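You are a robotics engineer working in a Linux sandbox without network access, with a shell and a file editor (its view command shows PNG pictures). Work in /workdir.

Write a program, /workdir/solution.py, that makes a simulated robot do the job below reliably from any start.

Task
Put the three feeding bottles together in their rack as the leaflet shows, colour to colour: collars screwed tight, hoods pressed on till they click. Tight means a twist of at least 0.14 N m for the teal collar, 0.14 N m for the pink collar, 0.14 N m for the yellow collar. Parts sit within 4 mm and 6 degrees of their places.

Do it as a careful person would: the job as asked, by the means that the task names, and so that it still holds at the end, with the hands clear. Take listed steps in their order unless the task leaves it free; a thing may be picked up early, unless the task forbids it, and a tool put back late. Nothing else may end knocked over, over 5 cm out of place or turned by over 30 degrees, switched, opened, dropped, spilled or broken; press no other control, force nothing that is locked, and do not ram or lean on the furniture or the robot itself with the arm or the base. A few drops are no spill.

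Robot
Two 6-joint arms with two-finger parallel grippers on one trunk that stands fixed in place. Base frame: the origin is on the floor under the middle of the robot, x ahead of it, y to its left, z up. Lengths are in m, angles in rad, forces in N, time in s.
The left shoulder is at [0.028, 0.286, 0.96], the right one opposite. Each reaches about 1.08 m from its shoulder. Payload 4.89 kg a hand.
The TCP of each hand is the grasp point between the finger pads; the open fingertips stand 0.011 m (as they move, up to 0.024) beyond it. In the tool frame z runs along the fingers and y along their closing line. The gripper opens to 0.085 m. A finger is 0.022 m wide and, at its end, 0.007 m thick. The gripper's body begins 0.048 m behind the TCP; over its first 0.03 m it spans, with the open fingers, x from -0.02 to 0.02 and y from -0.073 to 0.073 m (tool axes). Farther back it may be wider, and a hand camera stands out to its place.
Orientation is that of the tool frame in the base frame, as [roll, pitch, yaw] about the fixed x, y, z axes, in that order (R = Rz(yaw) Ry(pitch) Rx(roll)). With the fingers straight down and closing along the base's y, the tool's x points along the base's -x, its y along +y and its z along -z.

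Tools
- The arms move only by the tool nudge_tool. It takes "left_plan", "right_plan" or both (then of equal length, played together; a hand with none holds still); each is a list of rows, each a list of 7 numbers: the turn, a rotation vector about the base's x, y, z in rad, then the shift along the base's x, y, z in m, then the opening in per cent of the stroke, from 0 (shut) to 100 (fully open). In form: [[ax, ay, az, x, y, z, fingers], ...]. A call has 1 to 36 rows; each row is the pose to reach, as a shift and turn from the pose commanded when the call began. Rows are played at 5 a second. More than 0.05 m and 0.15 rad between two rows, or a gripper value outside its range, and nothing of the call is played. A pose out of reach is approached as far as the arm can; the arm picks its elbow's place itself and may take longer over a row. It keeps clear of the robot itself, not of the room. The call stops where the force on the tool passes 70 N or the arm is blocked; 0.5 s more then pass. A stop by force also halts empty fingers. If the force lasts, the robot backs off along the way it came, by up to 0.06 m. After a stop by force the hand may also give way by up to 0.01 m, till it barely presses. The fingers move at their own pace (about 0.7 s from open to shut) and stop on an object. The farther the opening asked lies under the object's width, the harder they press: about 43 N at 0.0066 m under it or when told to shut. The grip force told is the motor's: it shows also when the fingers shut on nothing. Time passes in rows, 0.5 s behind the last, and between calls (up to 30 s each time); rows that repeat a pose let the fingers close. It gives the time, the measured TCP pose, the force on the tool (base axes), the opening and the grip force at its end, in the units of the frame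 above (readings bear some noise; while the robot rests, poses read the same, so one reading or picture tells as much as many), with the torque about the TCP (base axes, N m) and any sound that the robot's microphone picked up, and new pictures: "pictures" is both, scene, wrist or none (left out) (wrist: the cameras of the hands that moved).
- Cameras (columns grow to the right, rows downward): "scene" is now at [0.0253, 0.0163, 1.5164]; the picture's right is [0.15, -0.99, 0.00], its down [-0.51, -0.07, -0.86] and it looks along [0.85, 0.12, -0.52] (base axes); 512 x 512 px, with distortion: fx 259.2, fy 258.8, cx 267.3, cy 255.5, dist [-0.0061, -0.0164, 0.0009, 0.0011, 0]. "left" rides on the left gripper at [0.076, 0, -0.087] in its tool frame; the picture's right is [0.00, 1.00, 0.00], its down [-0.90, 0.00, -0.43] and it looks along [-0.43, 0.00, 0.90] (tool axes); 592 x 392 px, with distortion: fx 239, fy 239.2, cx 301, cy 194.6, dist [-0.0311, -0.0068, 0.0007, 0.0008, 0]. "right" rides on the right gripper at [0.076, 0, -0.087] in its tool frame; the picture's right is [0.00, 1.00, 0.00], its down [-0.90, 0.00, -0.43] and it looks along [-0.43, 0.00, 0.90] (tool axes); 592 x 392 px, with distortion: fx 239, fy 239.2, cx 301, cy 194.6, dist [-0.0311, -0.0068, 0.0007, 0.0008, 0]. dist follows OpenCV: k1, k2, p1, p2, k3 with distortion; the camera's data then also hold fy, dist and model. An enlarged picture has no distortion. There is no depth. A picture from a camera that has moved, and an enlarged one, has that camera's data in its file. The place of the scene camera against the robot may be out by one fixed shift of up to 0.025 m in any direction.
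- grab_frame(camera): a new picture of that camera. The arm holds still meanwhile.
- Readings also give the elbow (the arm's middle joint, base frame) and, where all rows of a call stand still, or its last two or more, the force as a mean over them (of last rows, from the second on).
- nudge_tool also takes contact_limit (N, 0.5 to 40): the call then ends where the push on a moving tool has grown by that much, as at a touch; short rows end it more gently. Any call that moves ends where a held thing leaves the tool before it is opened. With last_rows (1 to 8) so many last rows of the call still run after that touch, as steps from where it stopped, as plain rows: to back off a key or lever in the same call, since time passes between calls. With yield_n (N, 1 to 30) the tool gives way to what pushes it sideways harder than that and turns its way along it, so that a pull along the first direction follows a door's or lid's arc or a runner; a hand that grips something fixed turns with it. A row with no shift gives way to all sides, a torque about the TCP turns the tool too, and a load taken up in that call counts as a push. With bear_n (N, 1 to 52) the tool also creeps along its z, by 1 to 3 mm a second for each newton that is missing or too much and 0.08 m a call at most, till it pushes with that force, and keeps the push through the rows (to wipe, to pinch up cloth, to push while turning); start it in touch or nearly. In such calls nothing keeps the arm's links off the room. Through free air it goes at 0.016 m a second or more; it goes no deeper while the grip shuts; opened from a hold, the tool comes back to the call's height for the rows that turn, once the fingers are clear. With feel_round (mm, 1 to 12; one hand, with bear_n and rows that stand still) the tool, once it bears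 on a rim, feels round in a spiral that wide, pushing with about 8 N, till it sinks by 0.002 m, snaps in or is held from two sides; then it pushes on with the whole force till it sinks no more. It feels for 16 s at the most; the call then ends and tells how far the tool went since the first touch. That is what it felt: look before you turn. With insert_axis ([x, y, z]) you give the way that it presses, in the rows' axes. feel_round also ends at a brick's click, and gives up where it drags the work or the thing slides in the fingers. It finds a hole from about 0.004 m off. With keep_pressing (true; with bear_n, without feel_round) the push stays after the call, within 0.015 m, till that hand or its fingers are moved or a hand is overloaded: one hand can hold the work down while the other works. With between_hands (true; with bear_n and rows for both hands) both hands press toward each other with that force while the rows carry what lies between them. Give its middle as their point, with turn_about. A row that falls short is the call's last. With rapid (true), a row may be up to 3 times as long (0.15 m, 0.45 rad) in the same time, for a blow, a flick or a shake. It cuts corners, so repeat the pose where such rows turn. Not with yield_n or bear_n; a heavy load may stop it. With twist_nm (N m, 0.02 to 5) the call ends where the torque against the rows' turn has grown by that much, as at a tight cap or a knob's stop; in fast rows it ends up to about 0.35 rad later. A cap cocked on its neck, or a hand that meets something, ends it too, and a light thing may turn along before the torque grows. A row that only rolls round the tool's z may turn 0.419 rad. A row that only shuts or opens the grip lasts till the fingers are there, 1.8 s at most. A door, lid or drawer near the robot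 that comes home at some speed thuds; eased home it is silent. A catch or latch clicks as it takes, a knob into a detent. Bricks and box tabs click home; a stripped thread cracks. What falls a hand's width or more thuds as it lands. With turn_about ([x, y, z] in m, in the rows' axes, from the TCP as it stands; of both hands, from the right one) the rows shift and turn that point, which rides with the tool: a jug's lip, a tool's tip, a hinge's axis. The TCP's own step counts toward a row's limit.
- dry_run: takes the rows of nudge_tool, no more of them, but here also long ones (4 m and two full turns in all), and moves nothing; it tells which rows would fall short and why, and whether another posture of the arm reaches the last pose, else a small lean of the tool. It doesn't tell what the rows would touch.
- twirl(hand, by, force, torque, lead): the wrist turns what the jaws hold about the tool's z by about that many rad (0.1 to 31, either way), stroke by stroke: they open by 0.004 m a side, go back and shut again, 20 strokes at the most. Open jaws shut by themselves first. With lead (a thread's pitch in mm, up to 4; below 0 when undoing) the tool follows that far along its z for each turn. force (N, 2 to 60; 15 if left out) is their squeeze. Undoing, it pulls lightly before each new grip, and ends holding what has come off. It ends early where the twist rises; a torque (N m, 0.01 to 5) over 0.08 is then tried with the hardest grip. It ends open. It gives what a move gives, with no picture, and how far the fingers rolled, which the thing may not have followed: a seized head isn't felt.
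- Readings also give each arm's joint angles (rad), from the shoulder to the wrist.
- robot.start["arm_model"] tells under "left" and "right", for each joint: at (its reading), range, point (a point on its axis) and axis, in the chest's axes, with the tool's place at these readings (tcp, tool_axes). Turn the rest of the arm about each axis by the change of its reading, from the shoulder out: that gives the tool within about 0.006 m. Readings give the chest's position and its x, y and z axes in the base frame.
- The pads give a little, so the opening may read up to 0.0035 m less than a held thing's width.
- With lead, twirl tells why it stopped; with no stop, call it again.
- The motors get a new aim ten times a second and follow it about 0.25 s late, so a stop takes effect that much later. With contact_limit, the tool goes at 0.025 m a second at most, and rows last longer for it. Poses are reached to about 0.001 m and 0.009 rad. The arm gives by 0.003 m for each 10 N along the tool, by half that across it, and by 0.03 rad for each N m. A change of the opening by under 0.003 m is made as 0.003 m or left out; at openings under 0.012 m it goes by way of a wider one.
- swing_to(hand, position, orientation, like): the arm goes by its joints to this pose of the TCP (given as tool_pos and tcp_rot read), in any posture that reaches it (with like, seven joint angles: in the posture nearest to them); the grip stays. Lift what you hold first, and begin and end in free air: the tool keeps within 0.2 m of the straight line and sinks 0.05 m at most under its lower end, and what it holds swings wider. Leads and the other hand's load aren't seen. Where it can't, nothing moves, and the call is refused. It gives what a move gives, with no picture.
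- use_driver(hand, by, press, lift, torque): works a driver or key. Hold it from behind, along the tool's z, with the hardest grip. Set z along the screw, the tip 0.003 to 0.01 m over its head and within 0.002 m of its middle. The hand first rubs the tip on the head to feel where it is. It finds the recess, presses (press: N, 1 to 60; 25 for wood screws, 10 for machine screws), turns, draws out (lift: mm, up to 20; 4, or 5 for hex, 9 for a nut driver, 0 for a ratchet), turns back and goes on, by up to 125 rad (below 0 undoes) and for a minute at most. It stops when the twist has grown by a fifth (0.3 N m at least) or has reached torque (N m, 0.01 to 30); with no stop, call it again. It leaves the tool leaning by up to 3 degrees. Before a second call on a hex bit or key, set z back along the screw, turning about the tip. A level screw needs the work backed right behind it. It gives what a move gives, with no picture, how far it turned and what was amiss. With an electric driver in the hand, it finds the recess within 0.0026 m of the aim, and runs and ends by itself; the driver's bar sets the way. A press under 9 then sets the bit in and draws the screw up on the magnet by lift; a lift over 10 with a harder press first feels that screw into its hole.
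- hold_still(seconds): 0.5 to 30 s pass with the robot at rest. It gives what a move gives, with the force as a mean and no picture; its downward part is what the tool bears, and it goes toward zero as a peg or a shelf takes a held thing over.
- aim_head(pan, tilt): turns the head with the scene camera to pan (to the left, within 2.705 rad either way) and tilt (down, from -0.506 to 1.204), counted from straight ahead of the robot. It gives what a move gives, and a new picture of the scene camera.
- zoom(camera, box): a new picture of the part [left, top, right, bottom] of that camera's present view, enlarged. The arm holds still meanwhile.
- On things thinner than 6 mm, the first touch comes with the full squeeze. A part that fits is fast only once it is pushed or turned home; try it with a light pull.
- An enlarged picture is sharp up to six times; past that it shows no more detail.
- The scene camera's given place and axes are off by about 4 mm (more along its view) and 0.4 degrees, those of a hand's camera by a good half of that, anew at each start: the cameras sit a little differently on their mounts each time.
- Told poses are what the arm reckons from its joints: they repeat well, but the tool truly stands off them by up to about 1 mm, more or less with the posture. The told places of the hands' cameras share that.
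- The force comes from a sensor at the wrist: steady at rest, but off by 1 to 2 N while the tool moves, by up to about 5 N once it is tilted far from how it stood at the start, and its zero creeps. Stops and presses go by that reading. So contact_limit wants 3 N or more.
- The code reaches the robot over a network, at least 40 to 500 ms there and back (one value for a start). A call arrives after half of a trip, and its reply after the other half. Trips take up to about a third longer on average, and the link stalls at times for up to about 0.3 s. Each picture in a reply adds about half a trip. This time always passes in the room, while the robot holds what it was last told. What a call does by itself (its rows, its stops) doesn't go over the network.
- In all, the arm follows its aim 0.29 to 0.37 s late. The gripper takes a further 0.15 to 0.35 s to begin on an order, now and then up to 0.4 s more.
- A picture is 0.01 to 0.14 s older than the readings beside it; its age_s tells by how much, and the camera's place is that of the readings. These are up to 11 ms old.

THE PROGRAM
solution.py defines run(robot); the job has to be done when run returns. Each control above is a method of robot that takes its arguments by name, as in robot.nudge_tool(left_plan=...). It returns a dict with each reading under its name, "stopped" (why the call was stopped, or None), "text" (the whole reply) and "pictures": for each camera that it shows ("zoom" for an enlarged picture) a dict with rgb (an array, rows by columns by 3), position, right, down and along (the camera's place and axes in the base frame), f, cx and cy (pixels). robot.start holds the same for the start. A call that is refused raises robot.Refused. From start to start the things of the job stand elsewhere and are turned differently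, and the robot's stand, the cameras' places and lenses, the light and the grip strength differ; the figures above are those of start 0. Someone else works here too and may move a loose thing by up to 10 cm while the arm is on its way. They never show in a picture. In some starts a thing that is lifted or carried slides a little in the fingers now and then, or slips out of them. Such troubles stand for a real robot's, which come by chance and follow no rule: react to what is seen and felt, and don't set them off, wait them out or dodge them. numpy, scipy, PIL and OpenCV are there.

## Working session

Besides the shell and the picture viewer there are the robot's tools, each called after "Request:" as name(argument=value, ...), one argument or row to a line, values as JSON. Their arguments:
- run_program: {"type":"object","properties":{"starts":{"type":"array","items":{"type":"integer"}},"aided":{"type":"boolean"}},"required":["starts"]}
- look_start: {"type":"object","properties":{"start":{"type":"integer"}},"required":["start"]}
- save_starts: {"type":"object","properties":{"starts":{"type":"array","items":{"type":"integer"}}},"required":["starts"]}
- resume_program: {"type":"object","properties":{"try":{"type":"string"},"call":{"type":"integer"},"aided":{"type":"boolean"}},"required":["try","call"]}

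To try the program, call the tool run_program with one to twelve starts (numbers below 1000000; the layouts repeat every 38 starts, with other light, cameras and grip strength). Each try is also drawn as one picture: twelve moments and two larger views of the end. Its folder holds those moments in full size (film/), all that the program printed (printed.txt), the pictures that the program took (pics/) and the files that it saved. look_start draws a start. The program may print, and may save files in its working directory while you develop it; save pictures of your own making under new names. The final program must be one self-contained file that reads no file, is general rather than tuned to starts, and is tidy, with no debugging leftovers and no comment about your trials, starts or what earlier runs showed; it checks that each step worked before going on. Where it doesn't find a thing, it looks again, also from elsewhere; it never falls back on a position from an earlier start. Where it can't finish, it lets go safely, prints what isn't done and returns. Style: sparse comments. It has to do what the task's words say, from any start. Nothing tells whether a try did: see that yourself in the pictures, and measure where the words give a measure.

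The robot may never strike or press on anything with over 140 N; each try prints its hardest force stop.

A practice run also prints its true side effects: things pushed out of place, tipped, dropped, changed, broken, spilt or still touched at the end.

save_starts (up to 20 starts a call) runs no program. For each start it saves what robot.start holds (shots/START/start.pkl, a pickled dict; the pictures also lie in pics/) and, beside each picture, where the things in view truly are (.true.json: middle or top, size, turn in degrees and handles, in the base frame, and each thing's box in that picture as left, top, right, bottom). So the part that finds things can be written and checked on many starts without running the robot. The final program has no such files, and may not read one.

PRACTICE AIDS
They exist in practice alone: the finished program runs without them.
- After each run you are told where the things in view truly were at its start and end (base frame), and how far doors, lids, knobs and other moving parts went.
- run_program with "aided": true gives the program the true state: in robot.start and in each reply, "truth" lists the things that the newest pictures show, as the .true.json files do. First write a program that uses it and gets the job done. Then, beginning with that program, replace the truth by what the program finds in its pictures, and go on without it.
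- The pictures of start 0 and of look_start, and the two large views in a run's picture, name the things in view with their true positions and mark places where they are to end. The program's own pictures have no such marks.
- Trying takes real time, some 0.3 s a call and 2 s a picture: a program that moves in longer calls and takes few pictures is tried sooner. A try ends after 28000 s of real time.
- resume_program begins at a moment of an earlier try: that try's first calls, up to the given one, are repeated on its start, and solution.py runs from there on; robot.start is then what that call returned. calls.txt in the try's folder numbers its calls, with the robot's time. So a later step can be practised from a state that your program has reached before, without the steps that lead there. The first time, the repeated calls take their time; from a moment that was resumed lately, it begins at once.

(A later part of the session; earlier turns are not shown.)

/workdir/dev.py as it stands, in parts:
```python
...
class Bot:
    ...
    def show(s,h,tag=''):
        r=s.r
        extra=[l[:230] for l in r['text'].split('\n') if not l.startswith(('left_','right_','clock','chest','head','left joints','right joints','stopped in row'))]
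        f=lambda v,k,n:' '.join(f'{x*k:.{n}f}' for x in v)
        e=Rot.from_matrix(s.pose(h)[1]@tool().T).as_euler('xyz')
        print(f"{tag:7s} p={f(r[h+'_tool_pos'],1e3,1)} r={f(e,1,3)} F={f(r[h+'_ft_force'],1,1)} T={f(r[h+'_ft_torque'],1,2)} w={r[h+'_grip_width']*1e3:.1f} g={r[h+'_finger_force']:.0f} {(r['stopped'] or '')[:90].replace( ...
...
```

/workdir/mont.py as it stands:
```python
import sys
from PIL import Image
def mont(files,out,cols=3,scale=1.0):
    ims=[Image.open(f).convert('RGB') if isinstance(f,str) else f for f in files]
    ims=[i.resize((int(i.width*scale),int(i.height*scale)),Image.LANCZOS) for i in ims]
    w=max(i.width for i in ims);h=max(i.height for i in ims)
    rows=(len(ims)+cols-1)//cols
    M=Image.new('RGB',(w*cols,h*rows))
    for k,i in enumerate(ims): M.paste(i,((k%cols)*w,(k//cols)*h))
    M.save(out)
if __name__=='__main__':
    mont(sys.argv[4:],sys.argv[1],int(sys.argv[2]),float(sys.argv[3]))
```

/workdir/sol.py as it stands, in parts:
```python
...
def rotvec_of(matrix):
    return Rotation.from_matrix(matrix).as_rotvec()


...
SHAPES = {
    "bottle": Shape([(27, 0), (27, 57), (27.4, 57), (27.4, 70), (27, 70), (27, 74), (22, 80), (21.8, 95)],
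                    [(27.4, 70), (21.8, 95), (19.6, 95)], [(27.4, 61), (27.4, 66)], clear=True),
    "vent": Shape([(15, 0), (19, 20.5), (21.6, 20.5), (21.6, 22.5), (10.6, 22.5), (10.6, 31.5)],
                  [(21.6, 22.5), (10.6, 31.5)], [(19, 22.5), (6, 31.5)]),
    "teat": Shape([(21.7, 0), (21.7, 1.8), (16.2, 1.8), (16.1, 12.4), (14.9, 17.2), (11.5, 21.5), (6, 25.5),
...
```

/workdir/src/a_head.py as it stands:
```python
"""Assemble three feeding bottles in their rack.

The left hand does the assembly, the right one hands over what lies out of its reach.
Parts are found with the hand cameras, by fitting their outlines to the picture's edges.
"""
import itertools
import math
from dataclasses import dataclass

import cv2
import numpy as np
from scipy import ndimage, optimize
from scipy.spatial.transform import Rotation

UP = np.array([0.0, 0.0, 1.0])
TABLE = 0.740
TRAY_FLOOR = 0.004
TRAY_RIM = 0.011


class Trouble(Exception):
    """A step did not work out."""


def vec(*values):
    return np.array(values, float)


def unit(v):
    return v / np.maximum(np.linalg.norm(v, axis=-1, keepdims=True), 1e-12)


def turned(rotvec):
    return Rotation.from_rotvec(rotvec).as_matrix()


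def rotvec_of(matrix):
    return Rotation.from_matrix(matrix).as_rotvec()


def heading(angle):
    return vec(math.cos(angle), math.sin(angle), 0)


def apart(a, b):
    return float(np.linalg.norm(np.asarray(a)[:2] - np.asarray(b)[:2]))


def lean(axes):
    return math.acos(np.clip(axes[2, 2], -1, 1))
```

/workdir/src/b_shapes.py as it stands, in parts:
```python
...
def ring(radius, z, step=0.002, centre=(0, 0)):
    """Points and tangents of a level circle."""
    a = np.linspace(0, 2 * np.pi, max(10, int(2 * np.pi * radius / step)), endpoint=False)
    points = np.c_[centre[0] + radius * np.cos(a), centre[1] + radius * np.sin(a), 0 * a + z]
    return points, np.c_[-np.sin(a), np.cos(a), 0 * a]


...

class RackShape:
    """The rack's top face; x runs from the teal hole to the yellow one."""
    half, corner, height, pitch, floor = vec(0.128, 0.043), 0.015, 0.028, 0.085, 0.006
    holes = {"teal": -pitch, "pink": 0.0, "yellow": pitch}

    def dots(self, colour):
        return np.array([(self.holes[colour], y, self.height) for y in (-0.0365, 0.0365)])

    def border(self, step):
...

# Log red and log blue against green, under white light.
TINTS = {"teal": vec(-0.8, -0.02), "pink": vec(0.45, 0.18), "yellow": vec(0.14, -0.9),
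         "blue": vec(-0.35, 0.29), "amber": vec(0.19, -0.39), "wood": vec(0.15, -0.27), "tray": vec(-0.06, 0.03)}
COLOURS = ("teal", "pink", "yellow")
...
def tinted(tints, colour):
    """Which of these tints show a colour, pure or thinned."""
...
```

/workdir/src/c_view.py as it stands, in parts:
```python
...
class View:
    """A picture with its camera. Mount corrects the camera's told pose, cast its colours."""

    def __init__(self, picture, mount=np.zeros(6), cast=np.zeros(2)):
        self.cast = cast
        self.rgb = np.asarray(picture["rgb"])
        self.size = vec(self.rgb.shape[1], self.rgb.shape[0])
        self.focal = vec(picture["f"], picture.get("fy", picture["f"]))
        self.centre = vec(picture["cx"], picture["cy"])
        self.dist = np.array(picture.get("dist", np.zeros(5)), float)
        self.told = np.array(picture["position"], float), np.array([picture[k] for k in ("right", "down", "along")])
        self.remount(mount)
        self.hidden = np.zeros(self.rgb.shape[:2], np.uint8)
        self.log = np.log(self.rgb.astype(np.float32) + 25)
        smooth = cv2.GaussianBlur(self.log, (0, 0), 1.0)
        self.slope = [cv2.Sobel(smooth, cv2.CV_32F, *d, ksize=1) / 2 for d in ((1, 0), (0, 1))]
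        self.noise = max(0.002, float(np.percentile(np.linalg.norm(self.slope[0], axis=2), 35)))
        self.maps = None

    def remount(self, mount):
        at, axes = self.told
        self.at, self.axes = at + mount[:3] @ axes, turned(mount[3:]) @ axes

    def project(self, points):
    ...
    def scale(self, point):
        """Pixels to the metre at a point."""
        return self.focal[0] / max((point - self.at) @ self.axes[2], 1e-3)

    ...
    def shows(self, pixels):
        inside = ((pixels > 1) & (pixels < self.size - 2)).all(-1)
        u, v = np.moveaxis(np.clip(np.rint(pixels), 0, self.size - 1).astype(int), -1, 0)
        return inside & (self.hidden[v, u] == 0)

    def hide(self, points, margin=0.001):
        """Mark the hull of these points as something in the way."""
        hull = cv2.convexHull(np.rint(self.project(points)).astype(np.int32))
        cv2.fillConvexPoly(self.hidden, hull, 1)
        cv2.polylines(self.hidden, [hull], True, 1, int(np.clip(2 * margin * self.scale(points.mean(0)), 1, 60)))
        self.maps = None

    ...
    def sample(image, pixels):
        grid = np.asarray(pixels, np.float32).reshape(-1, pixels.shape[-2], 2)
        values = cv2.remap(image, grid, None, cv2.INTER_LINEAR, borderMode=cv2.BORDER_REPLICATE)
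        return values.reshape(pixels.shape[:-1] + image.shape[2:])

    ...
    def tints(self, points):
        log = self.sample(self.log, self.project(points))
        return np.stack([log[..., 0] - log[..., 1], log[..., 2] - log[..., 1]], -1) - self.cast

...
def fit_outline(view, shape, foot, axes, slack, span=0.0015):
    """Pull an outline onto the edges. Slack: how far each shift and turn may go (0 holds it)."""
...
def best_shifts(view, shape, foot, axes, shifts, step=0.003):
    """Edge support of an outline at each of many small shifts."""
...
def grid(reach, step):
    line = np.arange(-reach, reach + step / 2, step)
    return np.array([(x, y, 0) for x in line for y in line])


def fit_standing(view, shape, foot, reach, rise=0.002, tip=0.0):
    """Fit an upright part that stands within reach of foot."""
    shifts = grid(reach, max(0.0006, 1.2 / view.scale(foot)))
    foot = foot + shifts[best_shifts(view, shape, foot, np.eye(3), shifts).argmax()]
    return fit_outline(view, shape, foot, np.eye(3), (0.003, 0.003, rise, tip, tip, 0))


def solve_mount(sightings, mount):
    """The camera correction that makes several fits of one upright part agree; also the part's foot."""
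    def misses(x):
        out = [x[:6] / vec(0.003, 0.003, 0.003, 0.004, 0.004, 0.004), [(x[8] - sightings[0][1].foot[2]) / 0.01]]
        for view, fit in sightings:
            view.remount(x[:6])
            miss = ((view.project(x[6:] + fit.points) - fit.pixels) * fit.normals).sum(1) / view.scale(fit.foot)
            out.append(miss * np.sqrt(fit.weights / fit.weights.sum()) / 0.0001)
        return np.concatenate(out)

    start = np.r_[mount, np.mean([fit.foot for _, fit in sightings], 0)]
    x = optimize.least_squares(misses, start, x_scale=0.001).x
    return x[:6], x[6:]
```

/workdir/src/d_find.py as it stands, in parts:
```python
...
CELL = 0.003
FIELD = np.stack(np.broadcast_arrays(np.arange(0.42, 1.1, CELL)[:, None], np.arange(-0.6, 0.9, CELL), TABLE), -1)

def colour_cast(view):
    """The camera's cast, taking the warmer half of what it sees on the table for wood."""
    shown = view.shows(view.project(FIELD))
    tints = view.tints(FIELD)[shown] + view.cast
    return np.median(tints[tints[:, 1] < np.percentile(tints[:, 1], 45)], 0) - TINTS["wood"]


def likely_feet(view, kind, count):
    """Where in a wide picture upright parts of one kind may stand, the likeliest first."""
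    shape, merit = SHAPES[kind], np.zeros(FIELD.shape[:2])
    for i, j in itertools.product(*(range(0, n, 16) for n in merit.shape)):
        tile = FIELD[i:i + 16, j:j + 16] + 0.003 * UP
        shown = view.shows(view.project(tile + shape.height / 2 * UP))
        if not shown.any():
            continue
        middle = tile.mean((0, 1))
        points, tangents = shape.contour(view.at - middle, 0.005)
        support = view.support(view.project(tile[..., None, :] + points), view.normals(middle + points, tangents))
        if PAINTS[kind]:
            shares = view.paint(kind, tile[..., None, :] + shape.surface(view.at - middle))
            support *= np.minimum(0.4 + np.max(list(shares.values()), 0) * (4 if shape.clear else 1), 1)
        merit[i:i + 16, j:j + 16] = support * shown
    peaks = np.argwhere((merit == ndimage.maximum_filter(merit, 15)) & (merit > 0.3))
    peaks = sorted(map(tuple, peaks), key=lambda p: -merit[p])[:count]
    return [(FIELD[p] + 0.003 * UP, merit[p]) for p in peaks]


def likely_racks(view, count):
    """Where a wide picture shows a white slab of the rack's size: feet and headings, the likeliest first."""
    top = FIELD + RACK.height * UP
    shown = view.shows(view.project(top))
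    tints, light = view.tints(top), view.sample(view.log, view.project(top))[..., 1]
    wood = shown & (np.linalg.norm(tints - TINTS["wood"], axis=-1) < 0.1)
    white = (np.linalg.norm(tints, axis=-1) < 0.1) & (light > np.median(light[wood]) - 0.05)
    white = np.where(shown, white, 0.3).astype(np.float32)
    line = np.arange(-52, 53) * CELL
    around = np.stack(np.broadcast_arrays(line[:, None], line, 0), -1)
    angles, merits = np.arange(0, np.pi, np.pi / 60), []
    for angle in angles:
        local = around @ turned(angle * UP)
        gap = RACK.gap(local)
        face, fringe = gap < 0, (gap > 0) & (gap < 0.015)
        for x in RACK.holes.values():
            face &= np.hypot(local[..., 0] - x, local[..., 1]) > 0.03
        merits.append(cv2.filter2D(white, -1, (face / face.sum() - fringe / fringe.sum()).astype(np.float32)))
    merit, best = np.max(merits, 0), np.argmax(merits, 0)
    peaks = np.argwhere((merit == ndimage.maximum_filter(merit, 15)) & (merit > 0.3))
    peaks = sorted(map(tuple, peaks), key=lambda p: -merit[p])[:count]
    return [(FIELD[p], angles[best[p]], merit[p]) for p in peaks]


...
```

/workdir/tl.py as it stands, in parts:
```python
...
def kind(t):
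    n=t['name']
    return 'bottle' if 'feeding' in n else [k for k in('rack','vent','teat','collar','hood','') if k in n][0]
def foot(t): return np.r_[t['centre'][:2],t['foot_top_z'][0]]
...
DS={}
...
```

```bash
cd /workdir && python3 - <<'E'
from tl import *
D=DS[41]
for p in D['pics']:
    if p['hand']=='left': print(p['tag'],np.round(p['pose'][0]*1e3,1),np.round(p['pic']['position']*1e3,1),'in tool',np.round((p['pic']['position']-p['pose'][0])@p['pose'][1]*1e3,1),'base',np.round((p['pic']['position']-p['pose'][0]-p['pose'][1]@[.076,0,-.087])*1e3,1),np.round(rotvec_of(np.array([p['pic'][k] for k in('right','down','along')]).T@np.array([[0,1,0],[-.9022,0,-.4312],[-.4312,0,.9022]])@p['pose'][1].T)*1e3,1))
print({k:v for k,v in D['start'].items() if 'left' in k})
E
```

```text
wide [ 819.9  520.6 1049.8] [ 743.5  521.9 1136.6] in tool [ 76.6   1.3 -86.6] base [-0.6  1.3 -0.4] [ 1.2  0.3 -1.2]
far [ 819.9  520.6 1049.8] [ 743.4  521.9 1136.6] in tool [ 76.7   1.3 -86.6] base [-0.7  1.3 -0.4] [ 1.4  0.  -1.2]
far [ 819.9  520.6 1049.8] [ 743.4  521.9 1136.6] in tool [ 76.7   1.3 -86.6] base [-0.7  1.3 -0.4] [ 1.4 -0.1 -1.2]
far [ 819.9  520.6 1049.8] [ 743.4  521.9 1136.6] in tool [ 76.7   1.3 -86.6] base [-0.7  1.3 -0.4] [ 1.4 -0.2 -1.2]
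close [834.2 554.6 956.3] [ 741.9  555.6 1025.8] in tool [ 76.6   1.3 -86.5] base [-0.5  1.3 -0.6] [ 0.1  0.8 -1.6]
cal [749.1 657.3 885.8] [672.5 658.7 972.4] in tool [ 76.8   1.1 -86.4] base [-0.8  1.1 -0.6] [ 0.8  1.3 -0.3]
cal [726.  658.7 880.5] [712.1 585.4 967.2] in tool [ 74.6   1.3 -86.7] base [-1.   1.6 -0.3] [-0.1 -0.4 -0.5]
cal [726.7 655.4 879.5] [713.1 731.8 966.1] in tool [ 77.4  -0.9 -86.8] base [-1.1  1.3 -0.2] [ 1.7 -0.  -1. ]
cal [700.3 656.7 980.4] [ 595.8  657.5 1030.7] in tool [ 76.8   1.5 -86.9] base [-0.7  1.5 -0.4] [ 0.1  1.  -2.1]
wide [ 819.9  219.5 1049.9] [ 742.6  221.2 1136. ] in tool [ 76.9   1.7 -86.5] base [-0.9  1.7 -0.5] [ 0.4  0.4 -0.8]
far [ 819.9  219.5 1049.9] [ 742.5  221.4 1136.1] in tool [ 77.    1.9 -86.6] base [-1.   1.9 -0.4] [-0.   0.  -0.7]
far [ 819.9  219.5 1049.9] [ 742.5  221.5 1136.1] in tool [ 77.    2.  -86.6] base [-1.   2.  -0.4] [-0.  -0.1 -0.7]
close [710.3 142.  887.8] [618.9 171.9 953.3] in tool [ 76.9   1.5 -87.3] base [-0.4  1.7  0.1] [ 1.1  2.3 -1.9]
close [786.8 292.5 962.1] [ 702.3  294.5 1041.1] in tool [ 76.4   1.6 -86.9] base [-0.4  1.6 -0.1] [ 1.2  2.1 -1.3]
{'left_tool_pos': [0.5117, 0.323, 1.0266], 'left_tcp_rot': [-3.141, 0.0, -3.141], 'left_ft_force': [0.0, 0.0, 0.0], 'left_ft_torque': [0.0, 0.0, 0.0], 'left_grip_width': 0.0851, 'left_finger_force': 0.1, 'left_joint angles': [-0.082, -0.077, 0.0, 1.944, 1.868, 1.571, -0.082], 'left_elbow': [0.028, 0.4099, 1.384]}
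```

```bash
cd /workdir && cat > /tmp/t3.py <<'E'
import sys; sys.path.insert(0,'/workdir')
from tl import *
cam=np.array([[0,1,0],[-.9022,0,-.4312],[-.4312,0,.9022]])
def pic(p,mode):
    q=dict(p['pic']); at,R=p['pose']
    if mode in'AB': q['position']=at+R@[.076,0,-.087]
    if mode=='A': q['right'],q['down'],q['along']=cam@R.T
    return q
for mode in 'ABC':
    E=[];RES=[];O=[]
    for s,D in DS.items():
        for h in('left','right'):
            m=np.zeros(6)
            for it in range(2):
                S=[]
                for p in D['pics']:
                    if p['tag']=='cal' and p['hand']==h:
                        v=View(pic(p,mode),m);t=p['thing'];f=fit_standing(v,SHAPES[kind(t)],foot(t),.007)
                        if f.score>.6: S.append((v,f))
                if len(S)<4: break
                m,F=solve_mount(S,m)
            if len(S)<4: print('skip',s,h,len(S)); continue
            E.append((F-foot(t))*1e3); RES.append(np.std([f.foot for v,f in S],0)*1e3)
            o=[(fit_standing(View(pic(p,mode),m),SHAPES[kind(p['thing'])],foot(p['thing']),.006,rise=.001).foot-foot(p['thing']))*1e3 for p in D['pics'] if p['tag']=='close' and p['hand']==h and kind(p['thing'])!='rack']
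            O+=o
            if mode=='A': print(s,h,np.round(m*1e3,1),np.round(E[-1],1),np.round(o,1).tolist())
    print(mode,'err rms',np.sqrt(np.mean(np.square(E),0)).round(2),'mean',np.mean(E,0).round(2),'spread',np.mean(RES,0).round(2),'others rms',np.sqrt(np.mean(np.square(O),0)).round(2))
E
python3 /tmp/t3.py
```

```text
38 left [-0.3 -0.1 -2.8 -0.2  0.5 -1.7] [-0.2 -0.3 -2.1] [[-0.1, -0.3, -1.7], [-1.3, 0.3, 0.2]]
38 right [ 2.2 -0.5  0.   0.9 -0.5  4.7] [-0.2  0.4  1.2] [[-0.3, 0.0, 0.6], [-0.1, 0.2, 0.3]]
41 left [ 1.3 -0.5 -0.1 -0.2 -2.7 -0.7] [-0.5  0.2 -0.9] [[-0.4, 0.3, -1.1], [-0.2, -0.3, -1.0]]
41 right [ 1.9  0.1 -1.3  0.   4.3  3.8] [-0.2  0.2  0.3] [[-0.6, 0.4, -0.7], [-0.4, 0.7, -0.4]]
48 left [ 0.9 -1.1  2.6  1.  -2.1 -0.2] [-0.7 -0.5 -0.2] [[-0.7, 0.0, -0.5], [0.1, 0.8, -0.6]]
48 right [ 0.9  0.8 -3.1 -0.6 -0.3 -2.9] [ 0.2  0.  -0.1] [[0.2, 0.1, -0.5], [0.1, 0.1, -0.6]]
66 left [ 1.3  0.2 -0.8 -0.5  2.7  3.5] [-0.3  0.1 -0.6] [[-0.2, -0.1, -0.5], [0.2, -0.1, -0.8]]
66 right [ 0.6  2.1 -3.2 -0.6 -2.5 -3.4] [-0.4  0.7  1.2] [[-1.1, 0.6, 0.0], [-0.8, 1.2, 0.4]]
67 left [ 0.1 -1.6  2.6 -0.2 -4.3 -0.1] [-0.1  0.1  0.6] [[-0.2, -0.1, -0.1], [0.1, -0.7, -0.1]]
67 right [ 0.1 -0.5  2.5  1.7 -3.1 -4.9] [0.  0.3 1.1] [[-0.5, 0.3, 0.3], [-0.5, -0.0, 0.0]]
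75 left [-1.3  2.6  0.5  0.7  3.9  1.4] [-0.3  1.5 -1. ] [[0.2, 1.0, -0.7], [1.3, 0.4, -0.8]]
75 right [ 2.   0.6  0.8  0.4 -2.9 -1.8] [-0.3  0.3  3.5] [[1.2, 1.0, 0.1], [1.0, 0.1, 0.2]]
A err rms [0.33 0.55 1.4 ] mean [-0.24  0.25  0.25] spread [0.12 0.12 0.24] others rms [0.64 0.51 0.63]
B err rms [0.35 0.61 1.2 ] mean [-0.21  0.18  0.04] spread [0.16 0.19 0.25] others rms [0.47 0.6  0.76]
C err rms [1.11 0.99 1.24] mean [-0.34  0.47 -0.1 ] spread [0.11 0.11 0.23] others rms [1.09 0.96 0.93]
```

```bash
cd /workdir
python3 - <<'E'
s=open('src/b_shapes.py').read()
i=s.index('class RackShape'); j=s.index('# Log red and log blue')
s=s[:i]+'''class Slab:
    """A flat thing with round corners."""

    def __init__(self, half, corner, height):
        self.half, self.corner, self.height = vec(*half), corner, height

    def contour(self, eye, step=0.002):
        points, tangents = ring(self.corner, self.height, 2 * step)
        inner = self.half - self.corner
        points[:, :2] += np.where(points[:, :2] < 0, -inner, inner)
        pieces = [(points, tangents)]
        for axis, side in itertools.product((0, 1), (-1, 1)):
            line = np.tile(vec(0, 0, self.height), (int(inner[axis] / step), 1))
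            line[:, axis] = np.linspace(-inner[axis], inner[axis], len(line))
            line[:, 1 - axis] = side * self.half[1 - axis]
            pieces.append((line, np.tile(np.eye(3)[axis], (len(line), 1))))
        return tuple(np.vstack(x) for x in zip(*pieces))

    def gap(self, points):
        """Level distance from the slab's side, for points in its frame; below 0 inside."""
        over = np.abs(points[..., :2]) - (self.half - self.corner)
        return np.linalg.norm(np.maximum(over, 0), axis=-1) + np.minimum(over.max(-1), 0) - self.corner


class Rack(Slab):
    """Its x runs from the teal hole to the yellow one."""
    holes = {"teal": vec(-0.085, 0, 0), "pink": vec(0, 0, 0), "yellow": vec(0.085, 0, 0)}

    def dots(self, colour):
        return self.holes[colour] + [(0, y, self.height) for y in (-0.0365, 0.0365)]

    def contour(self, eye, step=0.002):
        pieces = [super().contour(eye, step)]
        for colour, hole in self.holes.items():
            pieces.append(ring(0.0281, self.height - 0.0015, 2 * step, hole))
            pieces += [ring(0.0045, self.height, step, dot) for dot in self.dots(colour)]
        return tuple(np.vstack(x) for x in zip(*pieces))


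RACK = Rack((0.128, 0.043), 0.015, 0.028)
TRAY = Slab((0.1225, 0.135), 0.012, 0.011)
TRAY_FLOOR = 0.004

'''+s[j:]
s=s.replace(', "tray": vec(-0.06, 0.03)}','}')
open('src/b_shapes.py','w').write(s)

s=open('src/a_head.py').read()
s=s.replace("TRAY_FLOOR = 0.004\nTRAY_RIM = 0.011\n","")
s=s.replace("from dataclasses import dataclass\n","from dataclasses import dataclass, field\nfrom devlog import note, keep  #DBG\n")
open('src/a_head.py','w').write(s)

s=open('src/c_view.py').read()
s=s.replace('''    def __init__(self, picture, mount=np.zeros(6), cast=np.zeros(2)):
        self.cast = cast
''','''    def __init__(self, picture, told, mount, cast):
        self.told, self.cast = told, cast
''')
s=s.replace('''        self.told = np.array(picture["position"], float), np.array([picture[k] for k in ("right", "down", "along")])
''','')
i=s.index('def solve_mount')
s=s[:i]+'''def solve_mount(sightings, mount, level):
    """The camera correction that makes several fits of one part agree, and how far they still miss."""
    def misses(x):
        out = [x[:6] / vec(0.003, 0.003, 0.003, 0.004, 0.004, 0.004), [(x[8] - level) / 0.0005]]
        for view, fit in sightings:
            view.remount(x[:6])
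            miss = ((view.project(x[6:] + fit.points) - fit.pixels) * fit.normals).sum(1) / view.scale(fit.foot)
            out.append(miss * np.sqrt(fit.weights / fit.weights.sum()) / 0.0001)
        return np.concatenate(out)

    start = np.r_[mount, np.mean([fit.foot for _, fit in sightings], 0)]
    best = optimize.least_squares(misses, start, x_scale=0.001)
    return best.x[:6], 0.0001 * math.sqrt((best.fun[7:] ** 2).sum() / len(sightings))

'''
open('src/c_view.py','w').write(s)

s=open('src/d_find.py').read()
i=s.index('def likely_racks')
s=s[:i]+'''def bare_wood(view, height=0.0):
    """Which cells of the field show wood, and which show at all."""
    cells = FIELD + height * UP
    shown = view.shows(view.project(cells))
    return shown & (np.linalg.norm(view.tints(cells) - TINTS["wood"], axis=-1) < 0.11), shown


def likely_slabs(mask, slab, count):
    """Where a map of the field holds a patch of the slab's size: feet, headings and merits, the best first."""
    line = np.arange(-68, 69) * CELL
    around = np.stack(np.broadcast_arrays(line[:, None], line, 0), -1)
    angles, merits = np.arange(0, np.pi, np.pi / 90), []
    for angle in angles:
        gap = slab.gap(around @ turned(angle * UP))
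        inner, outer = (gap < 0) & (gap > -0.012), (gap > 0) & (gap < 0.012)
        kernel = inner / inner.sum() - outer / outer.sum()
        merits.append(cv2.filter2D(mask.astype(np.float32), -1, kernel.astype(np.float32)))
    merit, best = np.max(merits, 0), np.argmax(merits, 0)
    return [(FIELD[p], angles[best[p]], merit[p]) for p in peaks(merit, 51, 0.3)[:count]]


def likely_racks(view):
    wood, _ = bare_wood(view)
    top = FIELD + RACK.height * UP
    light = view.sample(view.log, view.project(top))[..., 1]
    white = (np.linalg.norm(view.tints(top), axis=-1) < 0.1) & (light > np.median(light[wood]) - 0.05)
    return likely_slabs(np.where(view.shows(view.project(top)), white, 0.3), RACK, 2)


def fit_slab(view, slab, foot, angle, reach):
    shifts = grid(reach, 0.0015)
    turns = angle + np.arange(-reach, reach + 1e-6, 0.0015) / 0.15
    merits = np.array([best_shifts(view, slab, foot, turned(a * UP), shifts) for a in turns])
    i, j = np.unravel_index(merits.argmax(), merits.shape)
    return fit_outline(view, slab, foot + shifts[j], turned(turns[i] * UP), (0.003, 0.003, 0.0005, 0, 0, 0.03), 0.002)


def fit_rack(view, foot, angle, reach):
    """The rack's fit near a guess, turned as its dots tell; None if they don't show."""
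    fit = fit_slab(view, RACK, foot, angle, reach)
    ways = [fit.axes, turned(np.pi * UP) @ fit.axes]
    votes = [sum(tinted(view.tints(fit.foot + RACK.dots(c) @ axes.T), c).sum() for c in COLOURS) for axes in ways]
    fit.axes = ways[int(np.argmax(votes))]
    return fit if max(votes) >= 2 and votes[0] != votes[1] and fit.score > 0.4 else None

'''
s=s.replace('''def colour_cast(view):''','''def peaks(merit, width, least):
    cells = np.argwhere((merit == ndimage.maximum_filter(merit, width)) & (merit > least))
    return sorted(map(tuple, cells), key=lambda cell: -merit[cell])


def colour_cast(view):''')
s=s.replace('''    peaks = np.argwhere((merit == ndimage.maximum_filter(merit, 15)) & (merit > 0.3))
    peaks = sorted(map(tuple, peaks), key=lambda p: -merit[p])[:count]
    return [(FIELD[p] + 0.003 * UP, merit[p]) for p in peaks]
''','''    return [(FIELD[p], merit[p]) for p in peaks(merit, 15, least)]
''')
s=s.replace("def likely_feet(view, kind, count):","def likely_feet(view, kind, least):")
open('src/d_find.py','w').write(s)
E
cat > src/e_arm.py <<'E'

# ---------------------------------------------------------------- the arms

STROKE = 0.085
# Along a finger: distance from its tip, thickness, half width.
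FINGER = [(0, 0.007, 0.011), (0.005, 0.008, 0.011), (0.01, 0.009, 0.011), (0.02, 0.011, 0.011), (0.03, 0.013, 0.011),
          (0.04, 0.022, 0.015), (0.05, 0.031, 0.02), (0.06, 0.031, 0.02)]


def tool_axes(bearing, tilt=0.0):
    """Fingers down and leaning toward the bearing; the camera rides on the other side."""
    return turned(bearing * UP) @ turned(vec(0, -tilt, 0)) @ np.diag([-1.0, 1, -1])


def fingertip(opening):
    """How far the fingertips stand beyond the TCP."""
    return math.sqrt(0.0575 ** 2 - (opening / 2 - 0.0056) ** 2) - 0.033


def finger_points(opening, side, sections=FINGER):
    return np.array([(x * half, side * (opening / 2 + y * thick), fingertip(opening) - back)
                     for back, thick, half in sections for x in (-1, -0.5, 0, 0.5, 1) for y in (0, 1)])


def hand_points(opening):
    """Points on the outside of the hand and its camera, in the tool frame."""
    palm = list(itertools.product((-0.02, 0, 0.02), np.linspace(-0.065, 0.065, 7), (-0.048, -0.078)))
    camera = list(itertools.product((0.05, 0.075, 0.1), (-0.025, 0, 0.025), (-0.072, -0.11)))
    wrist = [ring(0.045, z, 0.02)[0] for z in (-0.085, -0.12, -0.16)]
    return np.vstack([finger_points(opening, -1), finger_points(opening, 1), palm, camera, *wrist])


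class Arm:
    def __init__(self, robot, readings, side):
        self.robot, self.readings, self.side = robot, readings, side
        self.model = {key: np.array(value) for key, value in robot.start["arm_model"][side].items()}
        self.chest = np.array(readings["chest position"])
        self.root = self.chest + self.model["point"][0]
        self.lens = picture = robot.start["pictures"][side]
        at, axes = self.pose
        self.eye = (picture["position"] - at) @ axes
        self.eye_axes = np.array([picture[key] for key in ("right", "down", "along")]) @ axes
        self.mount, self.cast, self.calibrated = np.zeros(6), np.zeros(2), False
        self.opening = min(self.width, STROKE)
        self.load = None

    def call(self, control, **arguments):
        reply = getattr(self.robot, control)(**arguments)
        self.readings.update(reply)
        return reply

    def read(self, name):
        return np.array(self.readings[f"{self.side}_{name}"])

    @property
    def pose(self):
        return self.read("tool_pos"), Rotation.from_euler("xyz", self.read("tcp_rot")).as_matrix()

    @property
    def width(self):
        return float(self.read("grip_width"))

    def outward(self, point):
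        return math.atan2(point[1] - self.root[1], point[0] - self.root[0])

    def chain(self, joints):
        """The tool's pose at these joint angles, and each joint's point and axis."""
        turn, shift, points, axes = np.eye(3), self.chest, [], []
        for point, axis, angle in zip(self.model["point"], self.model["axis"], joints - self.model["at"]):
            points.append(turn @ point + shift)
            axes.append(turn @ axis)
            turn = turn @ cv2.Rodrigues(axis * angle)[0]
            shift = points[-1] - turn @ point
        return turn @ self.model["tcp"] + shift, turn @ self.model["tool_axes"].T, np.array(points), np.array(axes)

    def reaches(self, at, axes, margin=0.008):
        goal, joints = at + margin * heading(self.outward(at)), self.model["at"].copy()
        for _ in range(30):
            tcp, now, points, spins = self.chain(joints)
            error = np.r_[goal - tcp, 0.3 * cv2.Rodrigues(axes @ now.T)[0].ravel()]
            if np.linalg.norm(error) < 0.0005:
                return True
            jacobian = np.vstack([np.cross(spins, tcp - points).T, 0.3 * spins.T])
            step = np.linalg.solve(jacobian.T @ jacobian + 1e-4 * np.eye(len(joints)), jacobian.T @ error)
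            joints = np.clip(joints + step * min(1, 0.4 / np.abs(step).max()), *self.model["range"].T)
        return False

    def move(self, *poses, step=0.04, turn=0.12, rest=1, **options):
        """Go in straight lines through these poses, or just points; gives the last reply."""
        start = at, axes = self.pose
        rows = []
        for pose in poses:
            to, to_axes = pose if isinstance(pose, tuple) else (pose, axes)
            spin = rotvec_of(to_axes @ axes.T)
            count = max(1, math.ceil(np.linalg.norm(to - at) / step), math.ceil(np.linalg.norm(spin) / turn))
            rows += [(at + (to - at) * s, turned(spin * s) @ axes) for s in np.arange(1, count + 1) / count]
            at, axes = to, to_axes
        rows += [(at, axes)] * rest
        for first in range(0, len(rows), 36):
            batch = rows[first:first + 36]
            plan = [np.r_[rotvec_of(r @ start[1].T), p - start[0], 100 * self.opening / STROKE].tolist()
                    for p, r in batch]
            reply = self.call("nudge_tool", **{f"{self.side}_plan": plan}, **options)
            if reply["stopped"]:
                note("stop", self.side, reply["stopped"][:110], self) if "as much as was asked" not in reply["stopped"] else 0  #DBG
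                break
            start = batch[-1]
        return reply

    def glide(self, *poses, **options):
        """A move through free air."""
        stopped = self.move(*poses, **options)["stopped"]
        if stopped:
            raise Trouble(f"the {self.side} arm was stopped: {stopped}")

    def feel(self, point, force=4.0):
        """Go toward a point until something is touched; gives the way that is left."""
        self.move(point, step=0.003, rest=0, contact_limit=force)
        return float(np.linalg.norm(self.pose[0] - point))

    def jaws(self, opening):
        self.opening = min(opening, STROKE)
        self.move(rest=2)

    def camera(self):
        at, axes = self.pose
        return at + axes @ self.eye, self.eye_axes @ axes.T

    def view(self, picture):
        view = View(picture, self.camera(), self.mount, self.cast)
        at, axes = self.pose
        for side in (-1, 1):
            pad, knuckle = (finger_points(self.width, side, part) for part in (FINGER[:5], FINGER[4:]))
            view.hide(at + pad @ axes.T)
            view.hide(at + np.vstack([knuckle, [(0.02, side * y, -0.06) for y in (0.01, 0.075)]]) @ axes.T)
        view.hide(at + np.array(list(itertools.product((-0.02, 0.02), (-0.03, 0.03), (-0.046, -0.06)))) @ axes.T)
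        return view

    def picture(self):
        return self.view(self.call("grab_frame", camera=self.side)["pictures"][self.side])

    def zoom(self, points, margin=0.01):
        """An enlarged picture that takes in these points."""
        eye, axes = self.camera()
        rays = (np.asarray(points) - eye) @ axes.T
        pixels = rays[:, :2] / rays[:, 2:] * self.lens["f"] + (self.lens["cx"], self.lens["cy"])
        size = vec(*self.lens["rgb"].shape[1::-1])
        extent = np.ptp(pixels, axis=0) + 2 * margin * self.lens["f"] / rays[:, 2].mean()
        extent = size * np.clip((extent / size).max(), 1 / 6, 1)
        corner = np.clip((pixels.min(0) + pixels.max(0) - extent) / 2, 0, size - extent)
        box = [int(x) for x in np.r_[corner, corner + extent]]
        return self.view(self.call("zoom", camera=self.side, box=box)["pictures"]["zoom"])

E
cat > build.sh <<'E'
#!/bin/bash
# ./build.sh [out]  dev build;  ./build.sh final  strips the #DBG lines into solution.py
cd /workdir
if [ "$1" = final ]; then cat src/*.py | grep -v '#DBG' > solution.py
else (echo "import sys; sys.path.insert(0,'/workdir')"; cat src/*.py) > ${1:-solution.py}; fi
E
```

```text
(no output)
```

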